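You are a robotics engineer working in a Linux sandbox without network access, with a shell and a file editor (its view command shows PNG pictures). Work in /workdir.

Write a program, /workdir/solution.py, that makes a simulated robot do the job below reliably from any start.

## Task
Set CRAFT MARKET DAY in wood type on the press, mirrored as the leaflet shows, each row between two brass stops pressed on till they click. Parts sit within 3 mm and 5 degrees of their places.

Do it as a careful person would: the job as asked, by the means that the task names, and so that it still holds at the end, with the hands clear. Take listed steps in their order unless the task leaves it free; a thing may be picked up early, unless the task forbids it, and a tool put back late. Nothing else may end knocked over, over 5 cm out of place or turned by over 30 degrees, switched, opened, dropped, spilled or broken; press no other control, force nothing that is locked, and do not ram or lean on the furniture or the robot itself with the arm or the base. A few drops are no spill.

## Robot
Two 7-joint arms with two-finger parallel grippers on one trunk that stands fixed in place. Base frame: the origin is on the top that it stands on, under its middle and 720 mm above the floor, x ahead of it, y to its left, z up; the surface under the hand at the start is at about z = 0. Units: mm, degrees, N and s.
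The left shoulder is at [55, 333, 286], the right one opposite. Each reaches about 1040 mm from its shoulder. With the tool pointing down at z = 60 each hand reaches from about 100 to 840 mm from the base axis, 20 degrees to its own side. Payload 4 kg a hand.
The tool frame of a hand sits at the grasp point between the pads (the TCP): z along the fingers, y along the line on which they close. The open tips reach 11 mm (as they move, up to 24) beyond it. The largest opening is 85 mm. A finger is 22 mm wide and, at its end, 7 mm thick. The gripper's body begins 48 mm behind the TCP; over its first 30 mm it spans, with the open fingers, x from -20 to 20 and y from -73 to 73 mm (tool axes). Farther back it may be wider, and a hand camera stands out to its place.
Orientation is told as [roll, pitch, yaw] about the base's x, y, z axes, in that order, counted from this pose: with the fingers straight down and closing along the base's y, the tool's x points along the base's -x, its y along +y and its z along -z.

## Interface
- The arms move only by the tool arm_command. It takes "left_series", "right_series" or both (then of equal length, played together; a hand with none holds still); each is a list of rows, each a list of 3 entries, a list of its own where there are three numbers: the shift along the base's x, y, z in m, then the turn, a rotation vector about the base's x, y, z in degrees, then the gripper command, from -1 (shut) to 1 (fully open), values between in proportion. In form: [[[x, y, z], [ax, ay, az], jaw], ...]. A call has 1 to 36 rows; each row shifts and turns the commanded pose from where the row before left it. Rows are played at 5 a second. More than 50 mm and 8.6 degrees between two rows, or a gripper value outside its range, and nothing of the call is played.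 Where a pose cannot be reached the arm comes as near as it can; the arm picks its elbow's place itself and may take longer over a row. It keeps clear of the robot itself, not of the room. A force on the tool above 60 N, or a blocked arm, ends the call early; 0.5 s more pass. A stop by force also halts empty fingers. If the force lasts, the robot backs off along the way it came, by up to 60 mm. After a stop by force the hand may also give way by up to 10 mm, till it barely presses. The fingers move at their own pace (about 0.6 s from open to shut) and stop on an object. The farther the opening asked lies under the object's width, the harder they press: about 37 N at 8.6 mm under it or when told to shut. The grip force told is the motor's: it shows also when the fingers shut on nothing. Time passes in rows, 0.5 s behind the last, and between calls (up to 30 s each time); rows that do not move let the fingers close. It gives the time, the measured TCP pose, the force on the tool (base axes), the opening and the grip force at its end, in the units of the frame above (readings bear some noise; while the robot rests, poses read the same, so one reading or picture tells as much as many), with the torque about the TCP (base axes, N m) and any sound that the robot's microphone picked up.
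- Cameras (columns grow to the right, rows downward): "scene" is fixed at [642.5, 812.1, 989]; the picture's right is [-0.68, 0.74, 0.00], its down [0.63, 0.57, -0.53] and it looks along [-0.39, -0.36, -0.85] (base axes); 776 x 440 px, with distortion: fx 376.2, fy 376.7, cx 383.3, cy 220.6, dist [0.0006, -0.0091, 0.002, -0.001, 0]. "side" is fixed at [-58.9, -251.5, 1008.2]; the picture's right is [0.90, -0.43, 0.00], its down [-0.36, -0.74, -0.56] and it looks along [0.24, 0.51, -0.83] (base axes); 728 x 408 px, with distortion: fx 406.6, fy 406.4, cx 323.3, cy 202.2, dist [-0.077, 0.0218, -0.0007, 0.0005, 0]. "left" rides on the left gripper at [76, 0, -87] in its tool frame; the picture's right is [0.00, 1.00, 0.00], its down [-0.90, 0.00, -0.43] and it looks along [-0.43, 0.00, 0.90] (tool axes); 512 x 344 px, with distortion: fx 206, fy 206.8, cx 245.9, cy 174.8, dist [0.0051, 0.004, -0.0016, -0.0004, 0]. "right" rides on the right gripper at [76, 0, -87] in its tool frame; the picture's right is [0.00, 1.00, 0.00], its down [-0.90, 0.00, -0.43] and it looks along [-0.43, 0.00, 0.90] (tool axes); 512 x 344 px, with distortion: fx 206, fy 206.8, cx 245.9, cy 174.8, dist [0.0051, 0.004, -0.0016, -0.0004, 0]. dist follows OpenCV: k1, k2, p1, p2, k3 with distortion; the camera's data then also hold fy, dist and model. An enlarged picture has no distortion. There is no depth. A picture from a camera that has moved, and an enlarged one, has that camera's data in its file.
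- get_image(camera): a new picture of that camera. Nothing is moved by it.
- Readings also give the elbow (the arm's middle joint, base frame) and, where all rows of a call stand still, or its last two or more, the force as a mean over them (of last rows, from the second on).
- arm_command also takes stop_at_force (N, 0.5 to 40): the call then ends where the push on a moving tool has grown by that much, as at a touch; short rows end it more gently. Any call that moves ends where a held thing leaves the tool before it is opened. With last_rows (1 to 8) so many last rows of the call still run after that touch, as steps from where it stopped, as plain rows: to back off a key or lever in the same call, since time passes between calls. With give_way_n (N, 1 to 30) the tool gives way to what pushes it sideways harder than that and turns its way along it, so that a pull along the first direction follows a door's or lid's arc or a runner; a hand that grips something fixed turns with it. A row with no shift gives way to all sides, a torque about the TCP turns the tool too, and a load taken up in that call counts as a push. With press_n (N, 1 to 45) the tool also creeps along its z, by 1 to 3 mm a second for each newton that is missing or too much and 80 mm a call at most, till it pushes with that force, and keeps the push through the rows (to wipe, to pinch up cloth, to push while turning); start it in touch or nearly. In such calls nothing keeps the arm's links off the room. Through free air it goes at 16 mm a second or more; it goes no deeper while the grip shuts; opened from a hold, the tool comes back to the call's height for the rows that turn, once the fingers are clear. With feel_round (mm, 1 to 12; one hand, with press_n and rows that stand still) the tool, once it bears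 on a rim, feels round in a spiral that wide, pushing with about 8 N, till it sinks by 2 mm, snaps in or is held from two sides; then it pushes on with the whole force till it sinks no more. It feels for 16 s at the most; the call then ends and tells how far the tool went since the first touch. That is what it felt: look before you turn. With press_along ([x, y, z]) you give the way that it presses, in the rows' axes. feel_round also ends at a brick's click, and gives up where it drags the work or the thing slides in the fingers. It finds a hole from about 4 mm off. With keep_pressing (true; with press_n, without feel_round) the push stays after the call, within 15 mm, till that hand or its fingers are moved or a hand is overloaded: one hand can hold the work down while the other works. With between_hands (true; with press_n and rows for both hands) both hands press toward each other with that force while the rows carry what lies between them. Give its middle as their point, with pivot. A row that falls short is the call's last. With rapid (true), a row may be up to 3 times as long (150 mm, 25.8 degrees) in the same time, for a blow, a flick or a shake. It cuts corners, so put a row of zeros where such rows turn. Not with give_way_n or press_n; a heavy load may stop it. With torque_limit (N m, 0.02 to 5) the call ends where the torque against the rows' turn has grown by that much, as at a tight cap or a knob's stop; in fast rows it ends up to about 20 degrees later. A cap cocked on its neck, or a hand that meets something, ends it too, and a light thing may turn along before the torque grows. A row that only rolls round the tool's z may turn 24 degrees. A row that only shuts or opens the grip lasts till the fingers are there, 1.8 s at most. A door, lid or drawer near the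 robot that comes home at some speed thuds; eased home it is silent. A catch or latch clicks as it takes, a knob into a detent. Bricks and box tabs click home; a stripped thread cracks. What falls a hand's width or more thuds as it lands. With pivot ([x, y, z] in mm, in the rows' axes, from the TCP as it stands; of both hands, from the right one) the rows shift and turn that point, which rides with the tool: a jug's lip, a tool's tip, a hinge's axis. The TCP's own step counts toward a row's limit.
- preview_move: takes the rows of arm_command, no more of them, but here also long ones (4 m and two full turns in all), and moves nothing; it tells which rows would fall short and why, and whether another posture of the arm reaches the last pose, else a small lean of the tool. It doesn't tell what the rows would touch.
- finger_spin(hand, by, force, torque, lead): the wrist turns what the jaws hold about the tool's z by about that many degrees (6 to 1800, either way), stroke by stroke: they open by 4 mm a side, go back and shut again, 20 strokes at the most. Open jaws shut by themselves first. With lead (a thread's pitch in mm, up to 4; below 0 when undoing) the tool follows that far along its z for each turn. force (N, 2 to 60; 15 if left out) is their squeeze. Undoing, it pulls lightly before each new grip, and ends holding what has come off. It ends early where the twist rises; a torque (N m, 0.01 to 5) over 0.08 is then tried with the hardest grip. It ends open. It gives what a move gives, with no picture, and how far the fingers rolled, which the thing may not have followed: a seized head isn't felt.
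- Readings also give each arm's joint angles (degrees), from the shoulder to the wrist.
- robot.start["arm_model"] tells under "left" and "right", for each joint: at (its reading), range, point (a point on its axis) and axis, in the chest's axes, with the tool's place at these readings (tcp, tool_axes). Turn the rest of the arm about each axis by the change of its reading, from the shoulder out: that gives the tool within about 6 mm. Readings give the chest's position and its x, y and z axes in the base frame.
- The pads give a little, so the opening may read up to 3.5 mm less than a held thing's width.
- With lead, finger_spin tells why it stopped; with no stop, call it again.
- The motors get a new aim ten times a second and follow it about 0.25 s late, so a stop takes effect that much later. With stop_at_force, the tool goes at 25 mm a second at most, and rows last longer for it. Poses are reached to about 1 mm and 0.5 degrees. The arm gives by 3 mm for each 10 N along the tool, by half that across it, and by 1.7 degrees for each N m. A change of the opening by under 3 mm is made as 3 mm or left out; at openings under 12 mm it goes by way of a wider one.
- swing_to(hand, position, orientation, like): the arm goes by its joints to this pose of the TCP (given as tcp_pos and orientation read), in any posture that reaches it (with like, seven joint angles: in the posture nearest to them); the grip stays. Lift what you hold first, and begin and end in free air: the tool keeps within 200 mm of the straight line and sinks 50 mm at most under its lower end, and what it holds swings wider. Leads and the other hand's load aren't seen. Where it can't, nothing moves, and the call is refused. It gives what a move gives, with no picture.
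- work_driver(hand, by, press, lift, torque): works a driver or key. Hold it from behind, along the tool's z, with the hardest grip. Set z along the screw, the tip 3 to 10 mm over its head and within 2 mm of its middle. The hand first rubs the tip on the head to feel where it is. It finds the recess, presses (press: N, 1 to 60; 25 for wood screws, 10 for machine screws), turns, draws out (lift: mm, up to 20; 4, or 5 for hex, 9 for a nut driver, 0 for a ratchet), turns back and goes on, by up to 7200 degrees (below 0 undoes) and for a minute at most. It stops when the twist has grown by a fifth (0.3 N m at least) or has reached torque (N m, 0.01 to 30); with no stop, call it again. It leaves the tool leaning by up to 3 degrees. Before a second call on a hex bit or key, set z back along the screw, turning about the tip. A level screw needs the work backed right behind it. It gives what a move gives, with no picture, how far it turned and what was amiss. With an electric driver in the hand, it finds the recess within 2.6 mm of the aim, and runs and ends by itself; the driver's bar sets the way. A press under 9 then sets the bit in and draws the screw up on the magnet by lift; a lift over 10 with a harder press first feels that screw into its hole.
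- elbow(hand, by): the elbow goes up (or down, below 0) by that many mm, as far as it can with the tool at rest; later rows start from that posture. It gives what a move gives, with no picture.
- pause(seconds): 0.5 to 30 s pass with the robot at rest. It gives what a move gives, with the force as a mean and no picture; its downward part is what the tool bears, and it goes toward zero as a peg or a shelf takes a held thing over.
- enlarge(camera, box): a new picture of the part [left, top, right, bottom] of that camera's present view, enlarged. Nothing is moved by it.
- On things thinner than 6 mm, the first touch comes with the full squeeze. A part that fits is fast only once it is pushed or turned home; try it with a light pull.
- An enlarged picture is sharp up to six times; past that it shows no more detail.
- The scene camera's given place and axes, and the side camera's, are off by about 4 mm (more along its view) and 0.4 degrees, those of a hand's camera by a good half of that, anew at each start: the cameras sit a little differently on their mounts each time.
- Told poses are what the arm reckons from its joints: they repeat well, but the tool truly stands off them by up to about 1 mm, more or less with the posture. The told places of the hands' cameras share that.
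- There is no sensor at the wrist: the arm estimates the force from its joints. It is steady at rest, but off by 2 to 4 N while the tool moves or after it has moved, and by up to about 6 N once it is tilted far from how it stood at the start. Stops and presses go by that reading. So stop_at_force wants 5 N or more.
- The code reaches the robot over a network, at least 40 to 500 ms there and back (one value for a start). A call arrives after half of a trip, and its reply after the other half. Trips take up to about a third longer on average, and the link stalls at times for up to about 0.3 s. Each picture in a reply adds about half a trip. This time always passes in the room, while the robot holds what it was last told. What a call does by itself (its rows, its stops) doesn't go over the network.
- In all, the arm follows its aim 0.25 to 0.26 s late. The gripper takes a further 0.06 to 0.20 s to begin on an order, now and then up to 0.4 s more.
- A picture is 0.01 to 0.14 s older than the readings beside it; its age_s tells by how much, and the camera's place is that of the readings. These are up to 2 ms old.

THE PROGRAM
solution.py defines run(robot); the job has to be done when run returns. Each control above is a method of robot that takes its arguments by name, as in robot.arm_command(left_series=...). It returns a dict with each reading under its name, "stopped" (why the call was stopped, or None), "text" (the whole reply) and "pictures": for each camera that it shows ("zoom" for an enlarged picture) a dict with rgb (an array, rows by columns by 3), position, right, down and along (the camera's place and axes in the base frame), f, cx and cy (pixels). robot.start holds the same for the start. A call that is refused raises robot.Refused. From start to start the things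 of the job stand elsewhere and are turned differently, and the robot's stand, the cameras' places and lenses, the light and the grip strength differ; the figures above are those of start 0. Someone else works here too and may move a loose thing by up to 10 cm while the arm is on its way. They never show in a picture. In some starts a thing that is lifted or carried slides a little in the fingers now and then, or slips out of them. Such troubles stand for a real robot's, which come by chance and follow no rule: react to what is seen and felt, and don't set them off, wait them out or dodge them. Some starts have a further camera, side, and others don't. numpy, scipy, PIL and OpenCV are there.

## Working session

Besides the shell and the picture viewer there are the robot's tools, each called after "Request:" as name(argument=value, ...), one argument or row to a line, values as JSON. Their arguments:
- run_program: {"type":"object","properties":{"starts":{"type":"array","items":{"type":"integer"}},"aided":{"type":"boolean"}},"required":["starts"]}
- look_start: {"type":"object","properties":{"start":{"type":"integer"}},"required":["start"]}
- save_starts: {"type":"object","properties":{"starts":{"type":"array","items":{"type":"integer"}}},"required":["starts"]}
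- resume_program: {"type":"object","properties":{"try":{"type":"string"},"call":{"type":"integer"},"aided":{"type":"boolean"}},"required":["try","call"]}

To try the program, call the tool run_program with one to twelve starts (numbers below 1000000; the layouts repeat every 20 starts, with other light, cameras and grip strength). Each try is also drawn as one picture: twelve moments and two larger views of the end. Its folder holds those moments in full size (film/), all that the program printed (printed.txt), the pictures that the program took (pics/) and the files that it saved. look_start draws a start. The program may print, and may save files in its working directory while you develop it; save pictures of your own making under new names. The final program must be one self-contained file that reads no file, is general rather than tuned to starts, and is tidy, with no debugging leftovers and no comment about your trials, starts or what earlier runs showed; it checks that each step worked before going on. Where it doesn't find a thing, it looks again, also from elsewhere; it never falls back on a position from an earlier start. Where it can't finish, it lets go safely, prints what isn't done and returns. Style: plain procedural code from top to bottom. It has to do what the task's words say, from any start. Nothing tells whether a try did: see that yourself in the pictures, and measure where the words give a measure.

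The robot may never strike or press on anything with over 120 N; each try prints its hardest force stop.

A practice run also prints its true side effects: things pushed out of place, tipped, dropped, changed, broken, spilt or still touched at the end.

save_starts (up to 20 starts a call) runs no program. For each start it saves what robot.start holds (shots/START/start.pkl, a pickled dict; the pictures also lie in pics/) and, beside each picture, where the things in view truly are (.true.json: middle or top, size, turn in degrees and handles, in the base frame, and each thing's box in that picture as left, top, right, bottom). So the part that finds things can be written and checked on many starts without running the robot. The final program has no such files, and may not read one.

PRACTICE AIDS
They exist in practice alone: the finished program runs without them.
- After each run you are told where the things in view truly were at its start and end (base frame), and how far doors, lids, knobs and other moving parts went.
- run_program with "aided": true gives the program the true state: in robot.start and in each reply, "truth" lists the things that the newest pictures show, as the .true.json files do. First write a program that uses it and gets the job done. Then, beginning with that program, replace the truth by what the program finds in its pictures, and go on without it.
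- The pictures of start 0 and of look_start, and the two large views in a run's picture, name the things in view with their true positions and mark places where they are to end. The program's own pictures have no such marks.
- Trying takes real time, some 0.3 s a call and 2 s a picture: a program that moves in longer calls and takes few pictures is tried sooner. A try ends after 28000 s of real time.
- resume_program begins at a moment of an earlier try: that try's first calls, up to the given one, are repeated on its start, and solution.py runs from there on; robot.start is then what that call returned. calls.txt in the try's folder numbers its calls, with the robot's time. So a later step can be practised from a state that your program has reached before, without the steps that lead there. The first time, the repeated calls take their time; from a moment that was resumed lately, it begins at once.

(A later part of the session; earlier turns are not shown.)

```bash
cd /workdir && cat src/s1_base.py src/s2_fit.py
```

```text
"""Sets CRAFT MARKET DAY in wood type on the press, each row between two brass stops.

Lengths are in mm and angles in degrees; a pose is a 4 x 4 matrix. In the press's frame x runs to
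the right and y toward the roller, from the table under the middle of the middle bar. A part's frame
lies in the middle of its underside, and a letter's y points to the top of its glyph.
"""
import collections
import functools
import itertools
import math
from types import SimpleNamespace as Record

import cv2
import numpy as np
from scipy.optimize import least_squares
from scipy.sparse.csgraph import dijkstra
from scipy.spatial import cKDTree
from scipy.spatial.transform import Rotation

# ---------------------------------------------------------------- the things of the job

ROWS = (("CRAFT", 72.0), ("MARKET", 0.0), ("DAY", -72.0))
STOP = "stop"
WIDTH = dict(F=25, E=27, T=29, C=31, R=33, D=35, K=37, A=39, Y=41, M=46, stop=20)
LENGTH, SHOULDER, TYPE_HEIGHT, STOP_HEIGHT = 50.8, 20.3, 23.3, 14.0
BED, BAR_TOP, STOP_SEAT, PIN_TOP, PLAY = 20.0, 24.0, 24.6, 33.0, 0.4
LEAFLET_LEAN = 25.5
# Outlines of the mirrored glyphs as seen from above; a second outline is a hole.
GLYPHS = {
    "C": [[(-7.3, 23), (-13.5, 16.9), (-13.5, 8.4), (-5.4, 8.4), (-5.4, 15.2), (5.4, 15.2), (5.4, -15.2),
           (-5.4, -15.2), (-5.4, -8.4), (-13.5, -8.4), (-13.5, -16.9), (-7.3, -23), (7.3, -23),
           (13.5, -16.9), (13.5, 16.9), (7.3, 23)]],
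    "R": [[(-8.3, 23), (-14.5, 16.9), (-14.5, 1.6), (-8.4, -4.5), (-5, -4.5), (-14.4, -23), (-5.6, -23),
           (4.3, -4.5), (6.4, -4.5), (6.4, -23), (14.5, -23), (14.5, 23)],
          [(6.4, 15.2), (6.4, 3.2), (-6.3, 3.2), (-6.3, 15.2)]],
    "A": [[(-5.3, 23), (-17.5, -23), (-9, -23), (-6.2, -14), (6.2, -14), (9, -23), (17.5, -23), (5.3, 23)],
          [(0, 9.4), (4.3, -6.6), (-4.3, -6.6)]],
    "F": [[(-10.4, 23), (-10.4, 15.2), (2.4, 15.2), (2.4, 3.9), (-7.4, 3.9), (-7.4, -3.9), (2.4, -3.9),
           (2.4, -23), (10.5, -23), (10.5, 23)]],
    "T": [[(12.5, 23), (-12.5, 23), (-12.5, 15.5), (-4.2, 15.5), (-4.2, -23), (4.2, -23), (4.2, 15.5),
           (12.5, 15.5)]],
    "M": [[(-21, 23), (-21, -23), (-12.9, -23), (-12.9, 9.7), (-3.8, -13.7), (3.8, -13.7), (12.9, 9.7),
           (12.9, -23), (21, -23), (21, 23), (10, 23), (0, -3), (-10, 23)]],
    "K": [[(-16.2, 23), (-2.9, 2), (-16.4, -23), (-6.6, -23), (3, -6.5), (8.4, -6.5), (8.4, -23), (16.5, -23),
           (16.5, 23), (8.4, 23), (8.4, 3.6), (6.8, 3.6), (-6.3, 23)]],
    "E": [[(-11.5, 23), (-11.5, 15.2), (3.4, 15.2), (3.4, 3.9), (-8.2, 3.9), (-8.2, -3.9), (3.4, -3.9),
           (3.4, -15.2), (-11.5, -15.2), (-11.5, -23), (11.5, -23), (11.5, 23)]],
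    "D": [[(-9.4, 23), (-15.5, 16.9), (-15.5, -16.9), (-9.4, -23), (15.5, -23), (15.5, 23)],
          [(-7.4, 15.2), (7.4, 15.2), (7.4, -15.2), (-7.4, -15.2)]],
    "Y": [[(18.5, 23), (9.9, 23), (0, 5.8), (-9.9, 23), (-18.5, 23), (-4.6, -3), (-4.6, -23), (4.6, -23),
           (4.6, -3)]],
}
# A row fills the room between its two stops, which gives the places of the pins.
PINS = [(side * (sum(WIDTH[c] + PLAY for c in word) + PLAY + WIDTH[STOP]) / 2, y)
        for side in (1, -1) for word, y in ROWS]


class Trouble(Exception):
    """A step did not work out."""


# ---------------------------------------------------------------- poses

DOWN = np.diag([-1.0, 1.0, -1.0, 1.0])
inv = np.linalg.inv
norm = np.linalg.norm


def shift(x=0.0, y=0.0, z=0.0):
    pose = np.eye(4)
    pose[:3, 3] = x, y, z
    return pose


def turn(x=0.0, y=0.0, z=0.0):
    pose = np.eye(4)
    pose[:3, :3] = cv2.Rodrigues(np.radians([x, y, z]))[0]
    return pose


def nudge(six):
    return shift(*six[:3]) @ turn(*six[3:])


def six_of(pose):
    return np.r_[pose[:3, 3], Rotation.from_matrix(pose[:3, :3]).as_rotvec(degrees=True)]


def apply(pose, points):
    return np.asarray(points, float) @ pose[:3, :3].T + pose[:3, 3]


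def apart(a, b):
    """The level distance between two poses."""
    return norm((a - b)[:2, 3])


def yaw_of(pose):
    return math.degrees(math.atan2(pose[1, 0], pose[0, 0]))


def lean_of(pose):
    return math.degrees(math.acos(np.clip(pose[2, 2], -1, 1)))


def wrap(angle):
    return (angle + 180) % 360 - 180


def corners(xs, ys, zs):
    return np.array(list(itertools.product(xs, ys, zs)), float)


def ring(radius, z, count=32):
    a = np.linspace(0, 2 * np.pi, count, endpoint=False)
    return np.c_[radius * np.cos(a), radius * np.sin(a), np.full(count, z)]


def body_of(kind):
    """The corners of a part's body."""
    if kind == STOP:
        return np.vstack([ring(10, 0.4), ring(10, STOP_HEIGHT - 0.8), ring(9.2, STOP_HEIGHT)])
    return corners((-WIDTH[kind] / 2, WIDTH[kind] / 2), (-LENGTH / 2, LENGTH / 2), (0, SHOULDER))


def hull_of(kind):
    """The corners of a part with its glyph."""
    face = [] if kind == STOP else [(x, y, TYPE_HEIGHT) for x, y in GLYPHS[kind][0]]
    return np.array([*body_of(kind), *face])


def middle_of(kind):
    return shift(z=(STOP_HEIGHT if kind == STOP else TYPE_HEIGHT - 1) / 2)


def lowest(kind, pose):
    return apply(pose, hull_of(kind))[:, 2].min()


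# The turns that bring a part from face up onto each of its sides.
SIDES = ((0, 0, 0), (0, 90, 0), (0, -90, 0), (90, 0, 0), (-90, 0, 0), (0, 180, 0))


def resting(kind, turned):
    """The pose of a part that is turned in this way and rests on the origin."""
    pose = turned @ inv(middle_of(kind))
    return shift(z=-round(lowest(kind, pose))) @ pose


# ---------------------------------------------------------------- the shape of the robot

HANDS = ("left", "right")
CAMERA = shift(76, 0, -87) @ turn(y=-25.4) @ turn(z=90)
UPPER_ARM, FOREARM, HAND_LENGTH = 421.0, 314.0, 310.0
SHORTEST, LONGEST = 243.0, 733.0


def tip_of(opening):
    """How far the fingertips reach beyond the TCP."""
    return 0.96 * math.sqrt(57.15 ** 2 - (opening / 2 - 5) ** 2) - 30.4


def gripper_prisms(opening):
    """The gripper as prisms along the tool's x: half length, outline in y and z, spacing of test points."""
    y, tip = opening / 2, tip_of(opening)
    knuckle = (61 + 0.12 * opening, -62 - 0.25 * opening)
    finger = [(11, [(y, tip), (y + 7.5, tip), (y + 7.5, tip - 38), (y, tip - 38)], 5),
              (9, [(y + 7, tip - 5), (y + 14, tip - 12), (y + 14, tip - 40), (y + 7, tip - 40)], 8),
              (14, [(y + 3, tip - 35), (y + 17, tip - 35), (y + 32, tip - 46), (y + 32, tip - 58), (y, tip - 52)], 9),
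              (20, [(y - 2, tip - 46), (y + 12, tip - 50), (22, -80), (6, -76)], 15),
              (14, [(y + 20, tip - 56), (y + 32, tip - 56), knuckle, (34, -92), (26, -80)], 15)]
    other = [(half, [(-a, b) for a, b in outline], step) for half, outline, step in finger]
    return finger + other + [(21, [(-32, -66), (32, -66), (38, -95), (-38, -95)], 15)]


def gripper_blocks(opening):
    return [np.array([(x, y, z) for x in (-half, half) for y, z in outline])
            for half, outline, _ in gripper_prisms(opening)]


def balls(points, radius=0.0):
    return np.c_[points, np.full(len(points), radius)]


@functools.lru_cache(maxsize=None)
def hand_shape(opening):
    """The hand as groups of balls (x, y, z, radius) in the tool's frame."""
    groups = []
    for half, outline, step in gripper_prisms(opening):
        rim = np.vstack([np.linspace(a, b, math.ceil(math.dist(a, b) / step), endpoint=False)
                         for a, b in zip(outline, outline[1:] + outline[:1])])
        points = [(x, y, z) for x in np.linspace(-half, half, math.ceil(2 * half / step) + 1) for y, z in rim]
        groups.append(balls(points, 0.0 if step < 9 else 2.0))
    camera = balls(corners((70, 88), (-12, 0, 12), (-105, -88)), 16)
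    plug = balls(corners((-46,), (-12, 0, 12), (-130, -115, -100)), 12)
    fin = balls(corners((40, 58), (-28, 0, 28), (-162,)), 28)
    body = balls(corners((0,), (0,), np.arange(-115, -300, -22)), 48)
    return (np.vstack(groups[0:2] + groups[5:7]), np.vstack(groups[2:5] + groups[7:]),
            np.vstack([camera, plug, fin, body, balls([(0, 0, -HAND_LENGTH)], 72)]))


# ---------------------------------------------------------------- fitting outlines to pictures

# Colour weights that are higher on the inner side of an edge than on its outer side.
BRIGHT, WARM, BRASS, YELLOW, RED, NOT_YELLOW, EITHER = range(7)
CONTRASTS = np.array([(0.33, 0.33, 0.33), (1, 0, -1), (0.7, 0.1, -0.8), (0.5, 0.5, -1), (1, -1, 0),
                      (-0.15, -1, 0.8), (0.33, 0.33, 0.33)], np.float32)


def picture_from(shot, mount=np.eye(4), balance=1.0):
    told = np.eye(4)
    told[:3] = np.stack([shot["right"], shot["down"], shot["along"], shot["position"]], axis=1)
    told[:3, :3] = Rotation.from_matrix(told[:3, :3]).as_matrix()
    rgb = np.asarray(shot["rgb"], np.float32) * np.float32(balance)
    return Record(rgb=rgb, told=told, pose=told @ mount, dist=shot.get("dist"),
                  focal=np.array([shot["f"], shot.get("fy", shot["f"])]),
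                  centre=np.array([shot["cx"], shot["cy"]]), free=np.ones(rgb.shape[:2], np.uint8))


def project(pic, points):
    """Pixels of points in the base frame; those far outside the view land far outside the picture."""
    local = apply(inv(pic.pose), points)
    xy = np.clip(local[..., :2] / np.maximum(local[..., 2:], 1.0), -20, 20)
    if pic.dist is not None:
        k1, k2, p1, p2, k3 = pic.dist
        x, y = xy[..., 0], xy[..., 1]
        r = np.minimum(x * x + y * y, 2.5)
        xy = xy * (1 + k1 * r + k2 * r * r + k3 * r ** 3)[..., None] + np.stack(
            [2 * p1 * x * y + p2 * (r + 2 * x * x), p1 * (r + 2 * y * y) + 2 * p2 * x * y], axis=-1)
    return xy * pic.focal + pic.centre


def sample(image, pixels, border=cv2.BORDER_REPLICATE):
    return cv2.remap(image, pixels.astype(np.float32), None, cv2.INTER_LINEAR, borderMode=border)


def cover(pic, blocks, grow=2):
    """A copy of the picture in which what lies behind these convex blocks counts as unseen."""
    hidden = np.zeros_like(pic.free)
    for block in blocks:
        if apply(inv(pic.pose), block)[:, 2].max() > 1:
            cv2.fillConvexPoly(hidden, cv2.convexHull(np.int32(np.round(project(pic, block)))), 1)
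    hidden = cv2.dilate(hidden, np.ones((2 * grow + 1, 2 * grow + 1), np.uint8))
    return Record(**{**vars(pic), "free": pic.free & (1 - hidden)})


def edges_round(points, contrast):
    """Edges are rows of start, end and contrast; the inner side lies to the left."""
    points = np.asarray(points, float)
    return np.c_[points, np.roll(points, -1, axis=0), np.full(len(points), contrast)]


def silhouette(pic, pose, body, contrast):
    hull = cv2.convexHull(np.float32(project(pic, apply(pose, body))), clockwise=True, returnPoints=False)
    return edges_round(body[hull[:, 0]], contrast)


def glyph_edges(kind, eye):
    edges = []
    for outline in GLYPHS[kind]:
        face = edges_round(np.c_[outline, np.full(len(outline), TYPE_HEIGHT)], NOT_YELLOW)
        wall_seen = np.cross(face[:, 3:6] - face[:, :3], eye - face[:, :3])[:, 2] < 0
        face[wall_seen, 2] = face[wall_seen, 5] = SHOULDER
        edges.append(face)
    return edges


def part_edges(kind, stop_contrast=BRASS):
    """The outline of a part, and what is seen on its top."""
    def edges_of(pic, pose):
        eye = apply(inv(pose), pic.pose[:3, 3])
        if kind == STOP:
            end = ring(9.2, STOP_HEIGHT) if eye[2] > STOP_HEIGHT / 2 else ring(9.6, 0)
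            return np.vstack([silhouette(pic, pose, body_of(kind), stop_contrast), edges_round(end, EITHER)])
        if eye[2] < TYPE_HEIGHT:
            return silhouette(pic, pose, hull_of(kind), WARM)
        return np.vstack([silhouette(pic, pose, body_of(kind), WARM)] + glyph_edges(kind, eye))
    return edges_of


def stop_outline(pic, pose):
    return silhouette(pic, pose, body_of(STOP), BRASS)


def stray_edges(kind):
    """The edges of a part that may lie on any side: for a letter, those of all its faces that are in sight."""
    x, y = WIDTH[kind] / 2, LENGTH / 2
    flank = [(-y, 0), (-4.5, 0), (-4.5, 5), (4.5, 5), (4.5, 0), (y, 0), (y, SHOULDER), (-y, SHOULDER)]

    def edges_of(pic, pose):
        eye, faces, glyph = apply(inv(pose), pic.pose[:3, 3]), [], []
        for side in (-1, 1):
            if side * eye[0] > x:
                faces.append([(side * x, *corner) for corner in flank])
            if side * eye[1] > y:
                faces.append([(-x, side * y, 0), (x, side * y, 0), (x, side * y, SHOULDER), (-x, side * y, SHOULDER)])
            if eye[2] < 0:
                faces.append([(-x, side * 4.5, 0), (x, side * 4.5, 0), (x, side * y, 0), (-x, side * y, 0)])
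        # Seen at a flat angle, the glyph hides the far edges of the top.
        if eye[2] - TYPE_HEIGHT > 0.6 * norm(eye) or not faces:
            faces.append([(-x, -y, SHOULDER), (x, -y, SHOULDER), (x, y, SHOULDER), (-x, y, SHOULDER)])
            glyph = glyph_edges(kind, eye)
        edges = np.vstack([edges_round(face, EITHER) for face in faces])
        _, once = np.unique(edges[:, :3] + edges[:, 3:6], axis=0, return_index=True)
        return np.vstack([edges[once]] + glyph)
    return stop_outline if kind == STOP else edges_of


def edges_at(place, edges_of):
    """The edges of something that lies at this place in the frame that is fitted."""
    def moved(pic, pose):
        own = edges_of(pic, pose @ place)
        return np.c_[apply(place, own[:, :3]), apply(place, own[:, 3:6]), own[:, 6]]
    return moved


def press_edges(parts=()):
    """The edges of the bars, the pins and the red mark, or of the parts (kind, pose on the press) that hide them."""
    def edges_of(pic, pose):
        pin = np.vstack([ring(3, BAR_TOP, 12), ring(3, PIN_TOP - 1, 12), ring(2, PIN_TOP, 12)])
        edges = [edges_round([(-40, -111, BED), (40, -111, BED), (40, -104, BED), (-40, -104, BED)], RED)]
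        edges += [silhouette(pic, pose, pin + (x, y, 0), YELLOW) for x, y in PINS
                  if all(apart(place, shift(x, y)) > 8 for _, place in parts)]
        for _, y in ROWS:
            taken = sorted(place[0, 3] + side * (WIDTH[kind] / 2 + 6) for kind, place in parts for side in (-1, 1)
                           if abs(place[1, 3] - y) < 20)
            for x0, x1 in [(-148, taken[0]), (taken[-1], 148)] if taken else [(-148, 148)]:
                bar = np.c_[(x0, x1, x1, x0), y + 3.4 * np.array((-1, -1, 1, 1)), np.full(4, BAR_TOP - 0.3)]
                edges.append(edges_round(bar, BRIGHT)[::2])
        for kind, place in parts:
            own = edges_at(place, part_edges(kind))(pic, pose)
            edges.append(own[own[:, 6] != WARM])
        return np.vstack(edges)
    return edges_of


def edge_profiles(pic, pose, edges, reach):
    """For points along the edges: the contrast across the edge, and how the six motions move them."""
    ends = project(pic, apply(pose, edges[:, :6].reshape(-1, 2, 3)))
    counts = np.clip(norm(ends[:, 1] - ends[:, 0], axis=1) / 5, 1, 60).astype(int)
    along = np.concatenate([(np.arange(n) + 0.5) / n for n in counts])[:, None]
    edges = np.repeat(edges, counts, axis=0)
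    points = edges[:, :3] + along * (edges[:, 3:6] - edges[:, :3])
    pixels = project(pic, apply(pose, points))
    tangent = project(pic, apply(pose, points + 0.01 * (edges[:, 3:6] - edges[:, :3]))) - pixels
    seen = sample(pic.free, pixels[None], cv2.BORDER_CONSTANT)[0] > 0
    if seen.sum() < 8:
        return None
    points, pixels, tangent, contrast = points[seen], pixels[seen], tangent[seen], edges[seen, 6].astype(int)
    tangent /= norm(tangent, axis=1, keepdims=True) + 1e-9
    outward = np.c_[-tangent[:, 1], tangent[:, 0]]
    steps = np.arange(-2 * reach - 3, 2 * reach + 4)[None, :, None] / 2
    line = pixels[:, None] + steps * outward[:, None]
    colour = sum(sample(pic.rgb, line + s * tangent[:, None]) for s in (-1.2, 0, 1.2)) / 3
    # Brass mirrors light and dark things, so only its hue counts.
    colour[contrast == BRASS] *= 130 / (colour[contrast == BRASS].mean(2, keepdims=True) + 15)
    light = cv2.blur(colour.mean(2), (15, 1))[:, 3:-3]
    change = (colour[:, :-6] + colour[:, 1:-5] + colour[:, 2:-4] - colour[:, 4:-2] - colour[:, 5:-1] - colour[:, 6:]) / 3
    drop = np.einsum("nsc,nc->ns", change, CONTRASTS[contrast])
    drop[contrast == EITHER] = np.sqrt(np.mean(change[contrast == EITHER] ** 2, axis=2))
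    drop *= np.clip(130 / (light + 15), 0.9, 2.6)
    motions = [((project(pic, apply(pose @ nudge(0.01 * unit), points)) - pixels) * outward).sum(1) / 0.01
               for unit in np.eye(6)]
    return drop, np.stack(motions, axis=1)


def all_profiles(pics, pose, edges_of, reach):
    found = [edge_profiles(pic, pose, edges_of(pic, pose), reach) for pic in pics]
    return [np.concatenate(arrays) for arrays in zip(*filter(None, found))]


def fit(pics, pose, edges_of, spread, search=()):
    """Moves a pose till its edges lie on those of the pictures.

    spread tells how far each of the six motions may be off; search lists (motion, range, step) to try
    first. Gives the pose and the share of the visible edges that the pictures bear out.
    """
    first = pose
    if search:
        tries = np.zeros((1, 6))
        for motion, span, step in search:
            tries = (tries[:, None] + np.arange(-span, span + 1e-6, step)[:, None] * np.eye(6)[motion]).reshape(-1, 6)
        found = all_profiles(pics, pose, edges_of, 40)
        if not found:
            return pose, 0.0
        drop, motions = found
        coarse = max(step * np.percentile(abs(motions[:, motion]), 80) for motion, _, step in search)
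        gain = cv2.dilate(np.float32(np.tanh(np.maximum(drop, 0) / 25)), np.ones((1, 2 * int(coarse) + 1)))
        index = np.clip(np.round(2 * tries @ motions.T).astype(int) + 80, 0, 160)
        pose = pose @ nudge(tries[gain[np.arange(len(gain)), index].sum(1).argmax()])
    share = 0.0
    for reach in (6, 6, 4, 4, 3, 2, 2):
        found = all_profiles(pics, pose, edges_of, reach)
        if not found:
            return pose, 0.0
        drop, motions = found
        rows, offsets = np.arange(len(drop)), np.arange(-2 * reach, 2 * reach + 1) / 2
        best = np.clip((drop * np.exp(-0.5 * (offsets / reach) ** 2)).argmax(1), 1, len(offsets) - 2)
        before, peak, after = (drop[rows, best + k] for k in (-1, 0, 1))
        miss = offsets[best] + np.clip(0.25 * (after - before) / np.maximum(2 * peak - before - after, 1e-3), -1, 1)
        trust = np.clip((peak - 4) / 20, 0, 1)
        prior, so_far, step = np.diag(1 / np.square(spread)), six_of(inv(first) @ pose), np.zeros(6)
        for scale in (reach, reach / 2, reach / 3, reach / 3):
            weight = trust / (1 + ((miss - motions @ step) / scale) ** 2) ** 2
            step = np.linalg.solve(motions.T @ (weight[:, None] * motions) + prior,
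                                   motions.T @ (weight * miss) - prior @ so_far)
        pose = pose @ nudge(step)
        near = max(1.3, 0.6 * np.median(norm(motions[:, :3], axis=1)))
        share = float(np.mean((peak > 8) & (abs(miss - motions @ step) < near)))
    return pose, share


def fit_level(pics, kind, pose, reach, swivel):
    """Fits a part that may have moved over the surface on which it lies."""
    level = shift(*(pose @ middle_of(kind))[:3, 3])
    moved, share = fit(pics, level, edges_at(inv(level) @ pose, stray_edges(kind)), (4, 4, 0.7, 0.3, 0.3, swivel),
                       [(0, reach, 1), (1, reach, 1)])
    return moved @ inv(level) @ pose, share


def sharpness(pics, kind, pose):
    """How strongly the pictures show the edges of a part just where they should be, from 0 to 1."""
    found = all_profiles(pics, pose, stray_edges(kind), 1)
    return np.tanh(np.maximum(found[0][:, 2], 0) / 40).mean() if found else 0.0
```

```bash
cd /workdir && cat src/s3_find.py src/s3b_any.py
```

```text
# ---------------------------------------------------------------- finding things

def plan_view(pic, pose, xs, ys):
    """The picture laid onto the plane of a pose, and where that plane is in sight."""
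    x, y = np.meshgrid(xs, ys)
    pixels = project(pic, apply(pose, np.stack([x, y, 0 * x], axis=-1)))
    return sample(pic.rgb, pixels), sample(pic.free, pixels, cv2.BORDER_CONSTANT) > 0


def greenness(rgb):
    """Near 1 on the bench's green top, near -1 on everything else."""
    return np.tanh(((rgb[..., 1] - np.maximum(rgb[..., 0], rgb[..., 2])) / (rgb[..., 1] + 10) - 0.06) * 25)


def tones(rgb):
    """Brightness and two colour differences, less their local mean."""
    red, green, blue = cv2.split(np.log(np.float32(rgb) + 12))
    return cv2.merge([0.12 * (red + green + blue), green - (red + blue) / 2, 0.7 * (blue - red)])


def press_sketch():
    sketch = np.full((440, 440, 3), (75, 105, 75), np.uint8)
    steel = (205, 200, 195)
    patches = [(-172, 172, -118, 200, (45, 60, 90)), (-150, 150, -113, 112, (90, 88, 88)),
               (-165, -151, -115, 140, steel), (151, 165, -115, 140, steel),
               (-40, 40, -111, -104, (190, 60, 60)), (-150, 150, 160, 200, (50, 48, 50))]
    for x0, x1, y0, y1, colour in patches + [(-148, 148, int(y) - 4, int(y) + 4, steel) for _, y in ROWS]:
        sketch[220 + y0:220 + y1, 220 + x0:220 + x1] = colour
    return sketch


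def find_press(pics):
    """The press's rough pose, and by what factor it matches better than the next best guess."""
    xs, ys = np.arange(-300, 1050, 2.5), np.arange(-950, 950, 2.5)
    size, plan = (len(xs) // 2, len(ys) // 2), 0
    for pic in pics:
        rgb, seen = plan_view(pic, shift(z=BAR_TOP), xs, ys)
        tone = cv2.resize(tones(rgb), size, interpolation=cv2.INTER_AREA)
        seen = cv2.resize(np.float32(seen), size)
        mean = cv2.GaussianBlur(tone * seen[..., None], (0, 0), 8) / (cv2.GaussianBlur(seen, (0, 0), 8)[..., None] + 1e-3)
        plan = plan + np.clip(tone - mean, -0.3, 0.3) * seen[..., None]
    sketch, matches = press_sketch(), []
    for yaw in range(0, 360, 3):
        turned = cv2.warpAffine(sketch, cv2.getRotationMatrix2D((220, 220), -yaw, 1), (440, 440), borderValue=(75, 105, 75))
        tone = cv2.resize(tones(turned), (88, 88), interpolation=cv2.INTER_AREA)
        tone -= cv2.GaussianBlur(tone, (0, 0), 8)
        _, score, _, (i, j) = cv2.minMaxLoc(cv2.matchTemplate(plan, tone, cv2.TM_CCORR))
        matches.append((score / (tone * tone).sum(), yaw, xs[2 * i] + 219, ys[2 * j] + 219))
    score, yaw, x, y = max(matches)
    rival = max(match[0] for match in matches if abs(wrap(match[1] - yaw)) > 20)
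    return shift(x, y) @ turn(z=yaw), score / max(rival, 1e-6)


def find_leaflet(pics, press):
    """The pose of the middle of the leaflet's foot, and how well the pictures agree with it."""
    greens = [np.float32(greenness(pic.rgb)) * pic.free for pic in pics]
    best = np.array([0.0, 210.0, 0.0])
    for spans, steps, edge in (((720, 132, 24), (16, 12, 4), 14), ((24, 15, 4), (4, 3, 1), 7)):
        foot = np.linspace(-210 + edge, 210 - edge, 11)
        board = np.vstack([corners(foot, (0,), (edge,)), corners(foot[[0, -1]], (0,), (50, 100)),
                           corners(foot[::5], (0,), (150, 280))])
        points = np.vstack([apply(turn(x=-LEAFLET_LEAN), board), corners(foot, (-edge,), (0,)),
                            corners((-210 - edge, 210 + edge), (-edge, 0, edge), (0,))])
        wanted = np.r_[-np.ones(len(board)), np.ones(len(points) - len(board))]
        tries = best + corners(*(np.arange(-span, span + 1, step) for span, step in zip(spans, steps)))
        cos, sin = np.cos(np.radians(tries[:, 2:])), np.sin(np.radians(tries[:, 2:]))
        x, y, z = points.T
        spots = apply(press, np.stack([tries[:, :1] + cos * x - sin * y, tries[:, 1:2] + sin * x + cos * y, z + 0 * cos], axis=-1))
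        votes = np.array([sample(green, project(pic, spots), cv2.BORDER_CONSTANT) for pic, green in zip(pics, greens)])
        # One sight of the bench behind a point outweighs sights of things that stand before it.
        green = np.where(votes > 0, 3 * votes, votes).sum(0) / (np.where(votes > 0, 3, 1) * abs(votes)).sum(0).clip(0.5)
        scores = green @ wanted / len(wanted)
        best = tries[scores.argmax()]
    return press @ shift(*best[:2]) @ turn(z=best[2]), scores.max()


PATCH = np.arange(-37, 38, 2.0)


@functools.lru_cache(maxsize=None)
def letter_patterns():
    """For each letter at each yaw: its label, its wood as a pattern, the pattern's extent, and its block."""
    def filled(outlines, yaw):
        canvas = np.zeros((8 * len(PATCH),) * 2, np.uint8)
        turned = [np.array(outline) @ turn(z=yaw)[:2, :2].T for outline in outlines]
        cv2.fillPoly(canvas, [np.int32(np.round(4 * (outline + 38) - 0.5)) for outline in turned], 255)
        return cv2.resize(canvas, (len(PATCH),) * 2, interpolation=cv2.INTER_AREA).ravel() / np.float32(255)

    labels, patterns, extents, blocks = list(itertools.product(GLYPHS, range(0, 360, 6))), [], [], []
    for kind, yaw in labels:
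        block, extent = (filled([np.array([(1, 1), (-1, 1), (-1, -1), (1, -1)]) * (WIDTH[kind] / 2 + rim, LENGTH / 2 + rim)], yaw)
                         for rim in (0, 2))
        wood = block - filled(GLYPHS[kind], yaw)
        pattern = extent * (wood - wood @ extent / extent.sum())
        patterns.append(pattern / math.sqrt(pattern @ wood))
        extents.append(extent)
        blocks.append(block / block.sum())
    return labels, np.array(patterns).T, np.array(extents).T, np.array(blocks).T


def match_letter(pic, spot, reach=18):
    """The letter that lies face up near a spot (a level pose on what bears it), or None."""
    labels, patterns, extents, blocks = letter_patterns()
    grid = np.arange(PATCH[0] - reach, PATCH[-1] + reach + 1, 2.0)
    fine = np.repeat(grid, 2) + np.tile((-0.5, 0.5), len(grid))
    rgb, seen = plan_view(pic, spot @ shift(z=TYPE_HEIGHT - 1), fine, fine)
    rgb = cv2.resize(rgb * seen[..., None], (len(grid),) * 2, interpolation=cv2.INTER_AREA)
    # In strong light the wood turns white, so a very bright pixel counts as warm too.
    warmth = np.clip((rgb[..., 0] - np.minimum(rgb[..., 1], 230)) / 8, 0, 1)
    yellow, warm = (np.lib.stride_tricks.sliding_window_view(image, (len(PATCH),) * 2).reshape(-1, len(PATCH) ** 2)
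                    for image in (-rgb @ CONTRASTS[NOT_YELLOW], warmth))
    variation = yellow ** 2 @ extents - (yellow @ extents) ** 2 / extents.sum(0)
    scores = (yellow @ patterns) / np.sqrt(np.maximum(variation, 0) + 2000) + warm @ blocks - 1
    found = []
    for column in np.argsort(-scores.max(0))[:12]:
        (kind, yaw), index = labels[column], scores[:, column].argmax()
        if scores[index, column] > 0.3 and all(kind != other.kind or abs(wrap(yaw - other.yaw)) > 30 for other in found):
            row, col = divmod(index, reach + 1)
            pose = spot @ shift(2 * col - reach, 2 * row - reach) @ turn(z=yaw)
            pose, share = fit([pic], pose, part_edges(kind), (3, 3, 1, 0.3, 0.3, 4), [(0, 3, 1), (1, 3, 1), (5, 4, 2)])
            found.append(Record(kind=kind, yaw=yaw, pose=pose, share=share, score=scores[index, column] + share))
    best = max(found, key=lambda part: part.score, default=None)
    return best if best and best.share > 0.7 and best.score > 1.2 else None


def end_for_end(pose):
    return pose @ middle_of(STOP) @ turn(y=180) @ inv(middle_of(STOP))


def turned_like(pose, earlier):
    """Of the poses in which a stop has the same outline, the one nearest to an earlier pose."""
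    pose = pose if pose[:3, 2] @ earlier[:3, 2] > 0 else end_for_end(pose)
    return pose @ turn(z=yaw_of(inv(pose) @ earlier))


def right_way_round(pics, pose):
    """A stop's pose, turned end for end if the pictures show its hole at the other end."""
    middle, votes = pose @ middle_of(STOP), 0.0
    for pic in pics:
        eye = apply(inv(middle), pic.pose[:3, 3])
        facing = eye[2] / norm(eye)
        pixels = project(pic, apply(pose, [ring(radius, STOP_HEIGHT * (facing > 0), 24) for radius in np.arange(2, 8.1, 0.5)]))
        if abs(facing) > 0.35 and sample(pic.free, pixels, cv2.BORDER_CONSTANT).mean() > 0.9:
            colour = sample(pic.rgb, pixels)
            change = norm(colour[2:] - colour[:-2], axis=2) / (norm(colour[2:] + colour[:-2], axis=2) / 2 + 40)
            rim = np.percentile(change[:6].max(0), 35) - np.percentile(change[7:].max(0), 35)
            votes += facing * np.clip(rim - 0.08, -0.06, 0.12)
    return end_for_end(pose) if votes > 0 else pose


def sheen(pic, pose):
    """How well a picture bears out that a stop in this pose shines where it faces upward, and only there."""
    points, normals, _ = skin_of(STOP)
    points, normals = apply(pose, points), normals @ pose[:3, :3].T
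    pixels = project(pic, points)[None]
    area = np.maximum(((pic.pose[:3, 3] - points) * normals).sum(1), 0) * sample(pic.free, pixels, cv2.BORDER_CONSTANT)[0]
    upward = np.tanh(10 * normals[:, 2] / norm(normals, axis=1) - 2)
    shining = np.tanh((sample(pic.rgb, pixels)[0] @ (1, -0.75, 0) - 32) / 12)
    return area @ (upward * shining) / (area.sum() + 1)


def match_stop(pic, spot):
    """The stop that stands or lies on the bench near a spot, or None."""
    fits = [fit_level([pic], STOP, spot, 10, 0.01)]
    if fits[0][1] > 0.25:
        fits += [fit_level([pic], STOP, spot @ turn(z=yaw) @ resting(STOP, turn(y=90)), 12, 15) for yaw in range(0, 180, 30)]
    scores = [sharpness([pic], STOP, pose) + 0.3 * sheen(pic, pose) for pose, _ in fits]
    pose, share = fits[np.argmax(scores)]
    # From afar it is hard to tell that a stop lies on its side.
    if share < 0.6 or max(scores) < 0.68 or (lean_of(pose) > 45 and norm((pic.pose - pose)[:3, 3]) > 240):
        return None
    return Record(kind=STOP, pose=pose, share=share)


def share_in_sight(pic, part):
    outline = silhouette(pic, part.pose, body_of(part.kind), WARM)
    points = np.linspace(outline[:, :3], outline[:, 3:6], 4, endpoint=False)
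    return sample(pic.free, project(pic, apply(part.pose, points)), cv2.BORDER_CONSTANT).mean()


def lumps(pic, bench, known):
    """Spots where something lies on the bench beside the known blocks, each with its half width, the widest first."""
    xs, ys = np.arange(-700, 701, 2.0), np.arange(-350, 461, 2.0)
    rgb, seen = plan_view(cover(pic, known, 1), bench @ shift(z=15), xs, ys)
    something = cv2.morphologyEx(np.uint8(seen & (greenness(rgb) < 0)), cv2.MORPH_CLOSE, np.ones((2, 2)))
    depth = 2 * cv2.GaussianBlur(cv2.distanceTransform(something, cv2.DIST_L2, 5), (0, 0), 1.5)
    rows, cols = np.nonzero((depth == cv2.dilate(depth, np.ones((13, 13)))) & (depth > 4) & (depth < 36))
    cells = sorted(zip(rows, cols), key=lambda cell: -depth[cell])
    return [(bench @ shift(xs[col], ys[row]), depth[row, col]) for row, col in cells]


def find_parts(pic, bench, known):
    """The stops and the face-up letters that lie on the bench beside the known blocks."""
    parts, tried = [], []
    # Parts that touch make one lump; the second round finds what is left of it.
    for _ in range(2):
        for spot, size in lumps(pic, bench, known + [apply(part.pose, hull_of(part.kind)) for part in parts]):
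            round_it = sample(pic.rgb, project(pic, apply(spot, ring(55, 10)))[None])
            if np.mean(greenness(round_it) > 0) < 0.2 or any(apart(spot, other) < 4 for other in tried):
                continue
            if any(distance(part_solid(part), spot[:3, 3]) < 6 for part in parts):
                continue
            tried.append(spot)
            part = match_stop(pic, spot) if size < 13 else None
            part = part or (match_letter(pic, spot) if size > 8 else None)
            if part and share_in_sight(pic, part) > 0.8 and all(apart(part.pose, other.pose) > 18 for other in parts):
                parts.append(part)
    return parts


# ---------------------------------------------------------------- finding a part that lies anyhow

@functools.lru_cache(maxsize=None)
def skin_of(kind):
    """Points all over a part, their normals times their area, and their tone: 1 if light, -1 if dark."""
    if kind == STOP:
        wall = np.vstack([ring(10, z, 18) for z in (1.75, 5.25, 8.75, 12.25)])
        disc = np.vstack([ring(radius, 0, count) for radius, count in ((1.7, 4), (5, 12), (8.3, 20))])
        points = np.vstack([wall, disc, disc + (0, 0, STOP_HEIGHT)])
        normals = np.vstack([1.22 * wall * (1, 1, 0), 0 * disc + (0, 0, -8.7), 0 * disc + (0, 0, 8.7)])
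        return points, normals, np.where(norm(points, axis=1) < 3, -1.0, 1.0)
    size = np.array([WIDTH[kind], LENGTH, TYPE_HEIGHT - 1])
    counts = np.round(size / 3.7).astype(int)
    points, normals = [], []
    for axis, side in itertools.product(range(3), (-1, 1)):
        grid = [(np.arange(n) + 0.5) / n - 0.5 if k != axis else (side / 2,) for k, n in enumerate(counts)]
        points.append(apply(middle_of(kind), corners(*grid) * size))
        normals.append(np.tile(side * np.eye(3)[axis] * size.prod() / size[axis] / len(points[-1]), (len(points[-1]), 1)))
    points, normals = np.vstack(points), np.vstack(normals)
    inked = [normal[2] > 0 and sum(cv2.pointPolygonTest(np.float32(outline), (x, y), False) > 0 for outline in GLYPHS[kind]) == 1
             for (x, y, _), normal in zip(points, normals)]
    return points, normals, np.where(inked, -1.0, 1.0)


def colour_votes(pic, known):
    """For each pixel: whether it shows some part beside the known blocks, and whether that is light or dark."""
    red, green, blue = cv2.split(cv2.GaussianBlur(pic.rgb, (0, 0), 1.2))
    light = (red + green + blue) / 3 + 15
    redness, yellowness = (red - green) / light, ((red + green) / 2 - blue) / light
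    warm = np.tanh(20 * np.minimum(redness + yellowness - 0.18, 0.65 - redness)) * pic.free
    tone = np.tanh(12 * (yellowness - redness - 0.06)) * np.maximum(warm, 0)
    overexposed = (np.minimum(red, green) > 228) & (pic.free > 0)
    warm[overexposed] = tone[overexposed] = np.where(np.minimum(red, green) > blue + 14, 1, 0.25)[overexposed]
    return cv2.merge([np.where(cover(pic, known, 1).free, warm, np.minimum(warm, 0)), tone])


def likeness(views, kind, poses):
    """For each pose: the area over which the pictures (each with its votes) look like the part, less where they don't."""
    points, normals, tones_wanted = skin_of(kind)
    total = 0
    for pic, votes in views:
        local = inv(pic.pose) @ poses
        axes = local[:, :3, :3].transpose(0, 2, 1)
        places = points @ axes + local[:, None, :3, 3]
        depth = np.maximum(places[..., 2], 1)
        area = np.maximum(-(places * (normals @ axes)).sum(-1), 0) / depth ** 3 * np.median(local[:, 2, 3]) ** 2
        found = sample(votes, places[..., :2] / depth[..., None] * pic.focal + pic.centre, cv2.BORDER_CONSTANT)
        total = total + (area * (found[..., 0] + 0.6 * tones_wanted * found[..., 1])).sum(1)
    sunk = np.maximum(-(points @ poses[:, 2, :3].T + poses[:, 2, 3]).min(0), 0)
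    return total / len(views) - 30 * sunk


def likeliest(views, kind, poses, spread):
    """Improves guesses of a part's pose by trial, dropping the poorer ones; gives the best."""
    chance, middle = np.random.default_rng(0), middle_of(kind)
    for scale in 0.78 ** np.arange(9):
        count = max(700 // len(poses), 10)
        changes = chance.normal(size=(len(poses), count, 6)) * spread * scale
        changes[:, 0] = 0
        moves = np.tile(np.eye(4), (len(poses), count, 1, 1))
        moves[..., :3, :3] = Rotation.from_rotvec(changes[..., 3:].reshape(-1, 3), degrees=True).as_matrix().reshape(-1, count, 3, 3)
        moves[..., :3, 3] = changes[..., :3]
        tries = (poses @ middle)[:, None] @ moves @ inv(middle)
        scores = likeness(views, kind, tries.reshape(-1, 4, 4)).reshape(-1, count)
        order = np.argsort(-scores.max(1))[:max(len(poses) * 3 // 5, 2)]
        poses = tries[order, scores.argmax(1)[order]]
    return poses[0]


def odd_spots(pic, known, off_bench):
    """Places where something the size and colour of a part lies beside the known blocks."""
    x, y = np.meshgrid(np.arange(-450, 1000, 2.0), np.arange(-1000, 1000, 2.0))
    places = np.stack([x, y, 0 * x + 22], axis=-1)
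    # White may be wood in strong light, but on the press it is mostly steel.
    warm = colour_votes(pic, known)[..., 0] > np.where(cover(pic, off_bench).free, 0.2, 0.3)
    plan = sample(np.float32(warm), project(pic, places), cv2.BORDER_CONSTANT)
    round_it = (25 * cv2.blur(plan, (75, 75)) - 9 * cv2.blur(plan, (45, 45))) / 16
    score = 0.7 * cv2.GaussianBlur(plan, (0, 0), 3) + 0.5 * cv2.GaussianBlur(plan, (0, 0), 7) - 3 * round_it
    peaks = (score == cv2.dilate(score, np.ones((31, 31)))) & (score > 0.35)
    return list(places[peaks & (norm(places - pic.pose[:3, 3], axis=-1) < 450)])


def laid_flat(kind, pose):
    """The nearest pose in which a part rests on the bench with one of its faces."""
    middle = pose @ middle_of(kind)
    ups = np.vstack([np.eye(3), -np.eye(3)]) if kind != STOP else np.array([(0, 0, 1), (0, 0, -1), (*pose[2, :2], 0)])
    up = pose[:3, :3] @ ups[np.argmax(ups @ pose[2, :3])]
    levelled = np.eye(4)
    levelled[:3, :3] = Rotation.align_vectors([(0, 0, 1)], [up])[0].as_matrix() @ pose[:3, :3]
    return shift(*middle[:2, 3]) @ resting(kind, levelled)


def match_anyhow(pics, known, things, kinds, spot):
    """The part of one of these kinds that lies near a spot on any of its sides, or None."""
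    views = [(pic, colour_votes(pic, known)) for pic in pics]
    places = corners(spot[0] + np.arange(-40, 41, 3), spot[1] + np.arange(-40, 41, 3), np.arange(8, 60, 3))

    def fitted(kind, pose, flat=False):
        for _ in range(3):
            pose, share = fit_level(pics, kind, pose, 1, 5) if flat else fit(pics, pose, stray_edges(kind), (3, 3, 3, 6, 6, 6))
        sunk = -min(distance(thing, apply(pose, skin_of(kind)[0])).min() for thing in things)
        score = sharpness(pics, kind, pose) + 0.02 * flat - 0.03 * max(sunk - 4, 0)
        return Record(kind=kind, pose=pose, share=share, range=np.inf, sunk=sunk, score=score)

    parts = []
    for kind in sorted(set(kinds)):
        warmth = 0
        for pic, votes in views:
            size = (6 if kind == STOP else 13) * pic.focal[0] / norm(spot - pic.pose[:3, 3])
            warmth = warmth + sample(cv2.GaussianBlur(votes[..., 0], (0, 0), size), project(pic, places)[None])[0]
        for side in SIDES[:2] if kind == STOP else SIDES:
            guesses = [shift(*places[warmth.argmax()]) @ turn(z=yaw) @ turn(*side) @ inv(middle_of(kind))
                       for yaw in range(0, 360, 15)]
            parts.append(fitted(kind, likeliest(views, kind, np.array(guesses), (3, 3, 3, 7, 7, 7))))
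    likes = np.array([likeness(views, part.kind, part.pose[None])[0] for part in parts])
    best = parts[np.argmax([part.score for part in parts] + 0.3 * likes / max(100, *likes))]
    # The colours hardly tell which way round a block lies; its groove and its glyph do.
    kind, middle = best.kind, shift(z=SHOULDER / 2)
    poses = [best.pose @ middle @ turn(*flip) @ inv(middle) for flip in 180 * np.eye(3) if kind != STOP] + [best.pose]
    parts = [fitted(kind, pose) for pose in poses]
    parts += [fitted(kind, laid_flat(kind, pose), True) for pose in poses if lowest(kind, pose) < 6]
    best = max(parts, key=lambda part: part.score)
    if kind == STOP:
        best.pose = right_way_round(pics, best.pose)
    return best if best.share > 0.5 and best.sunk < 7 else None
```

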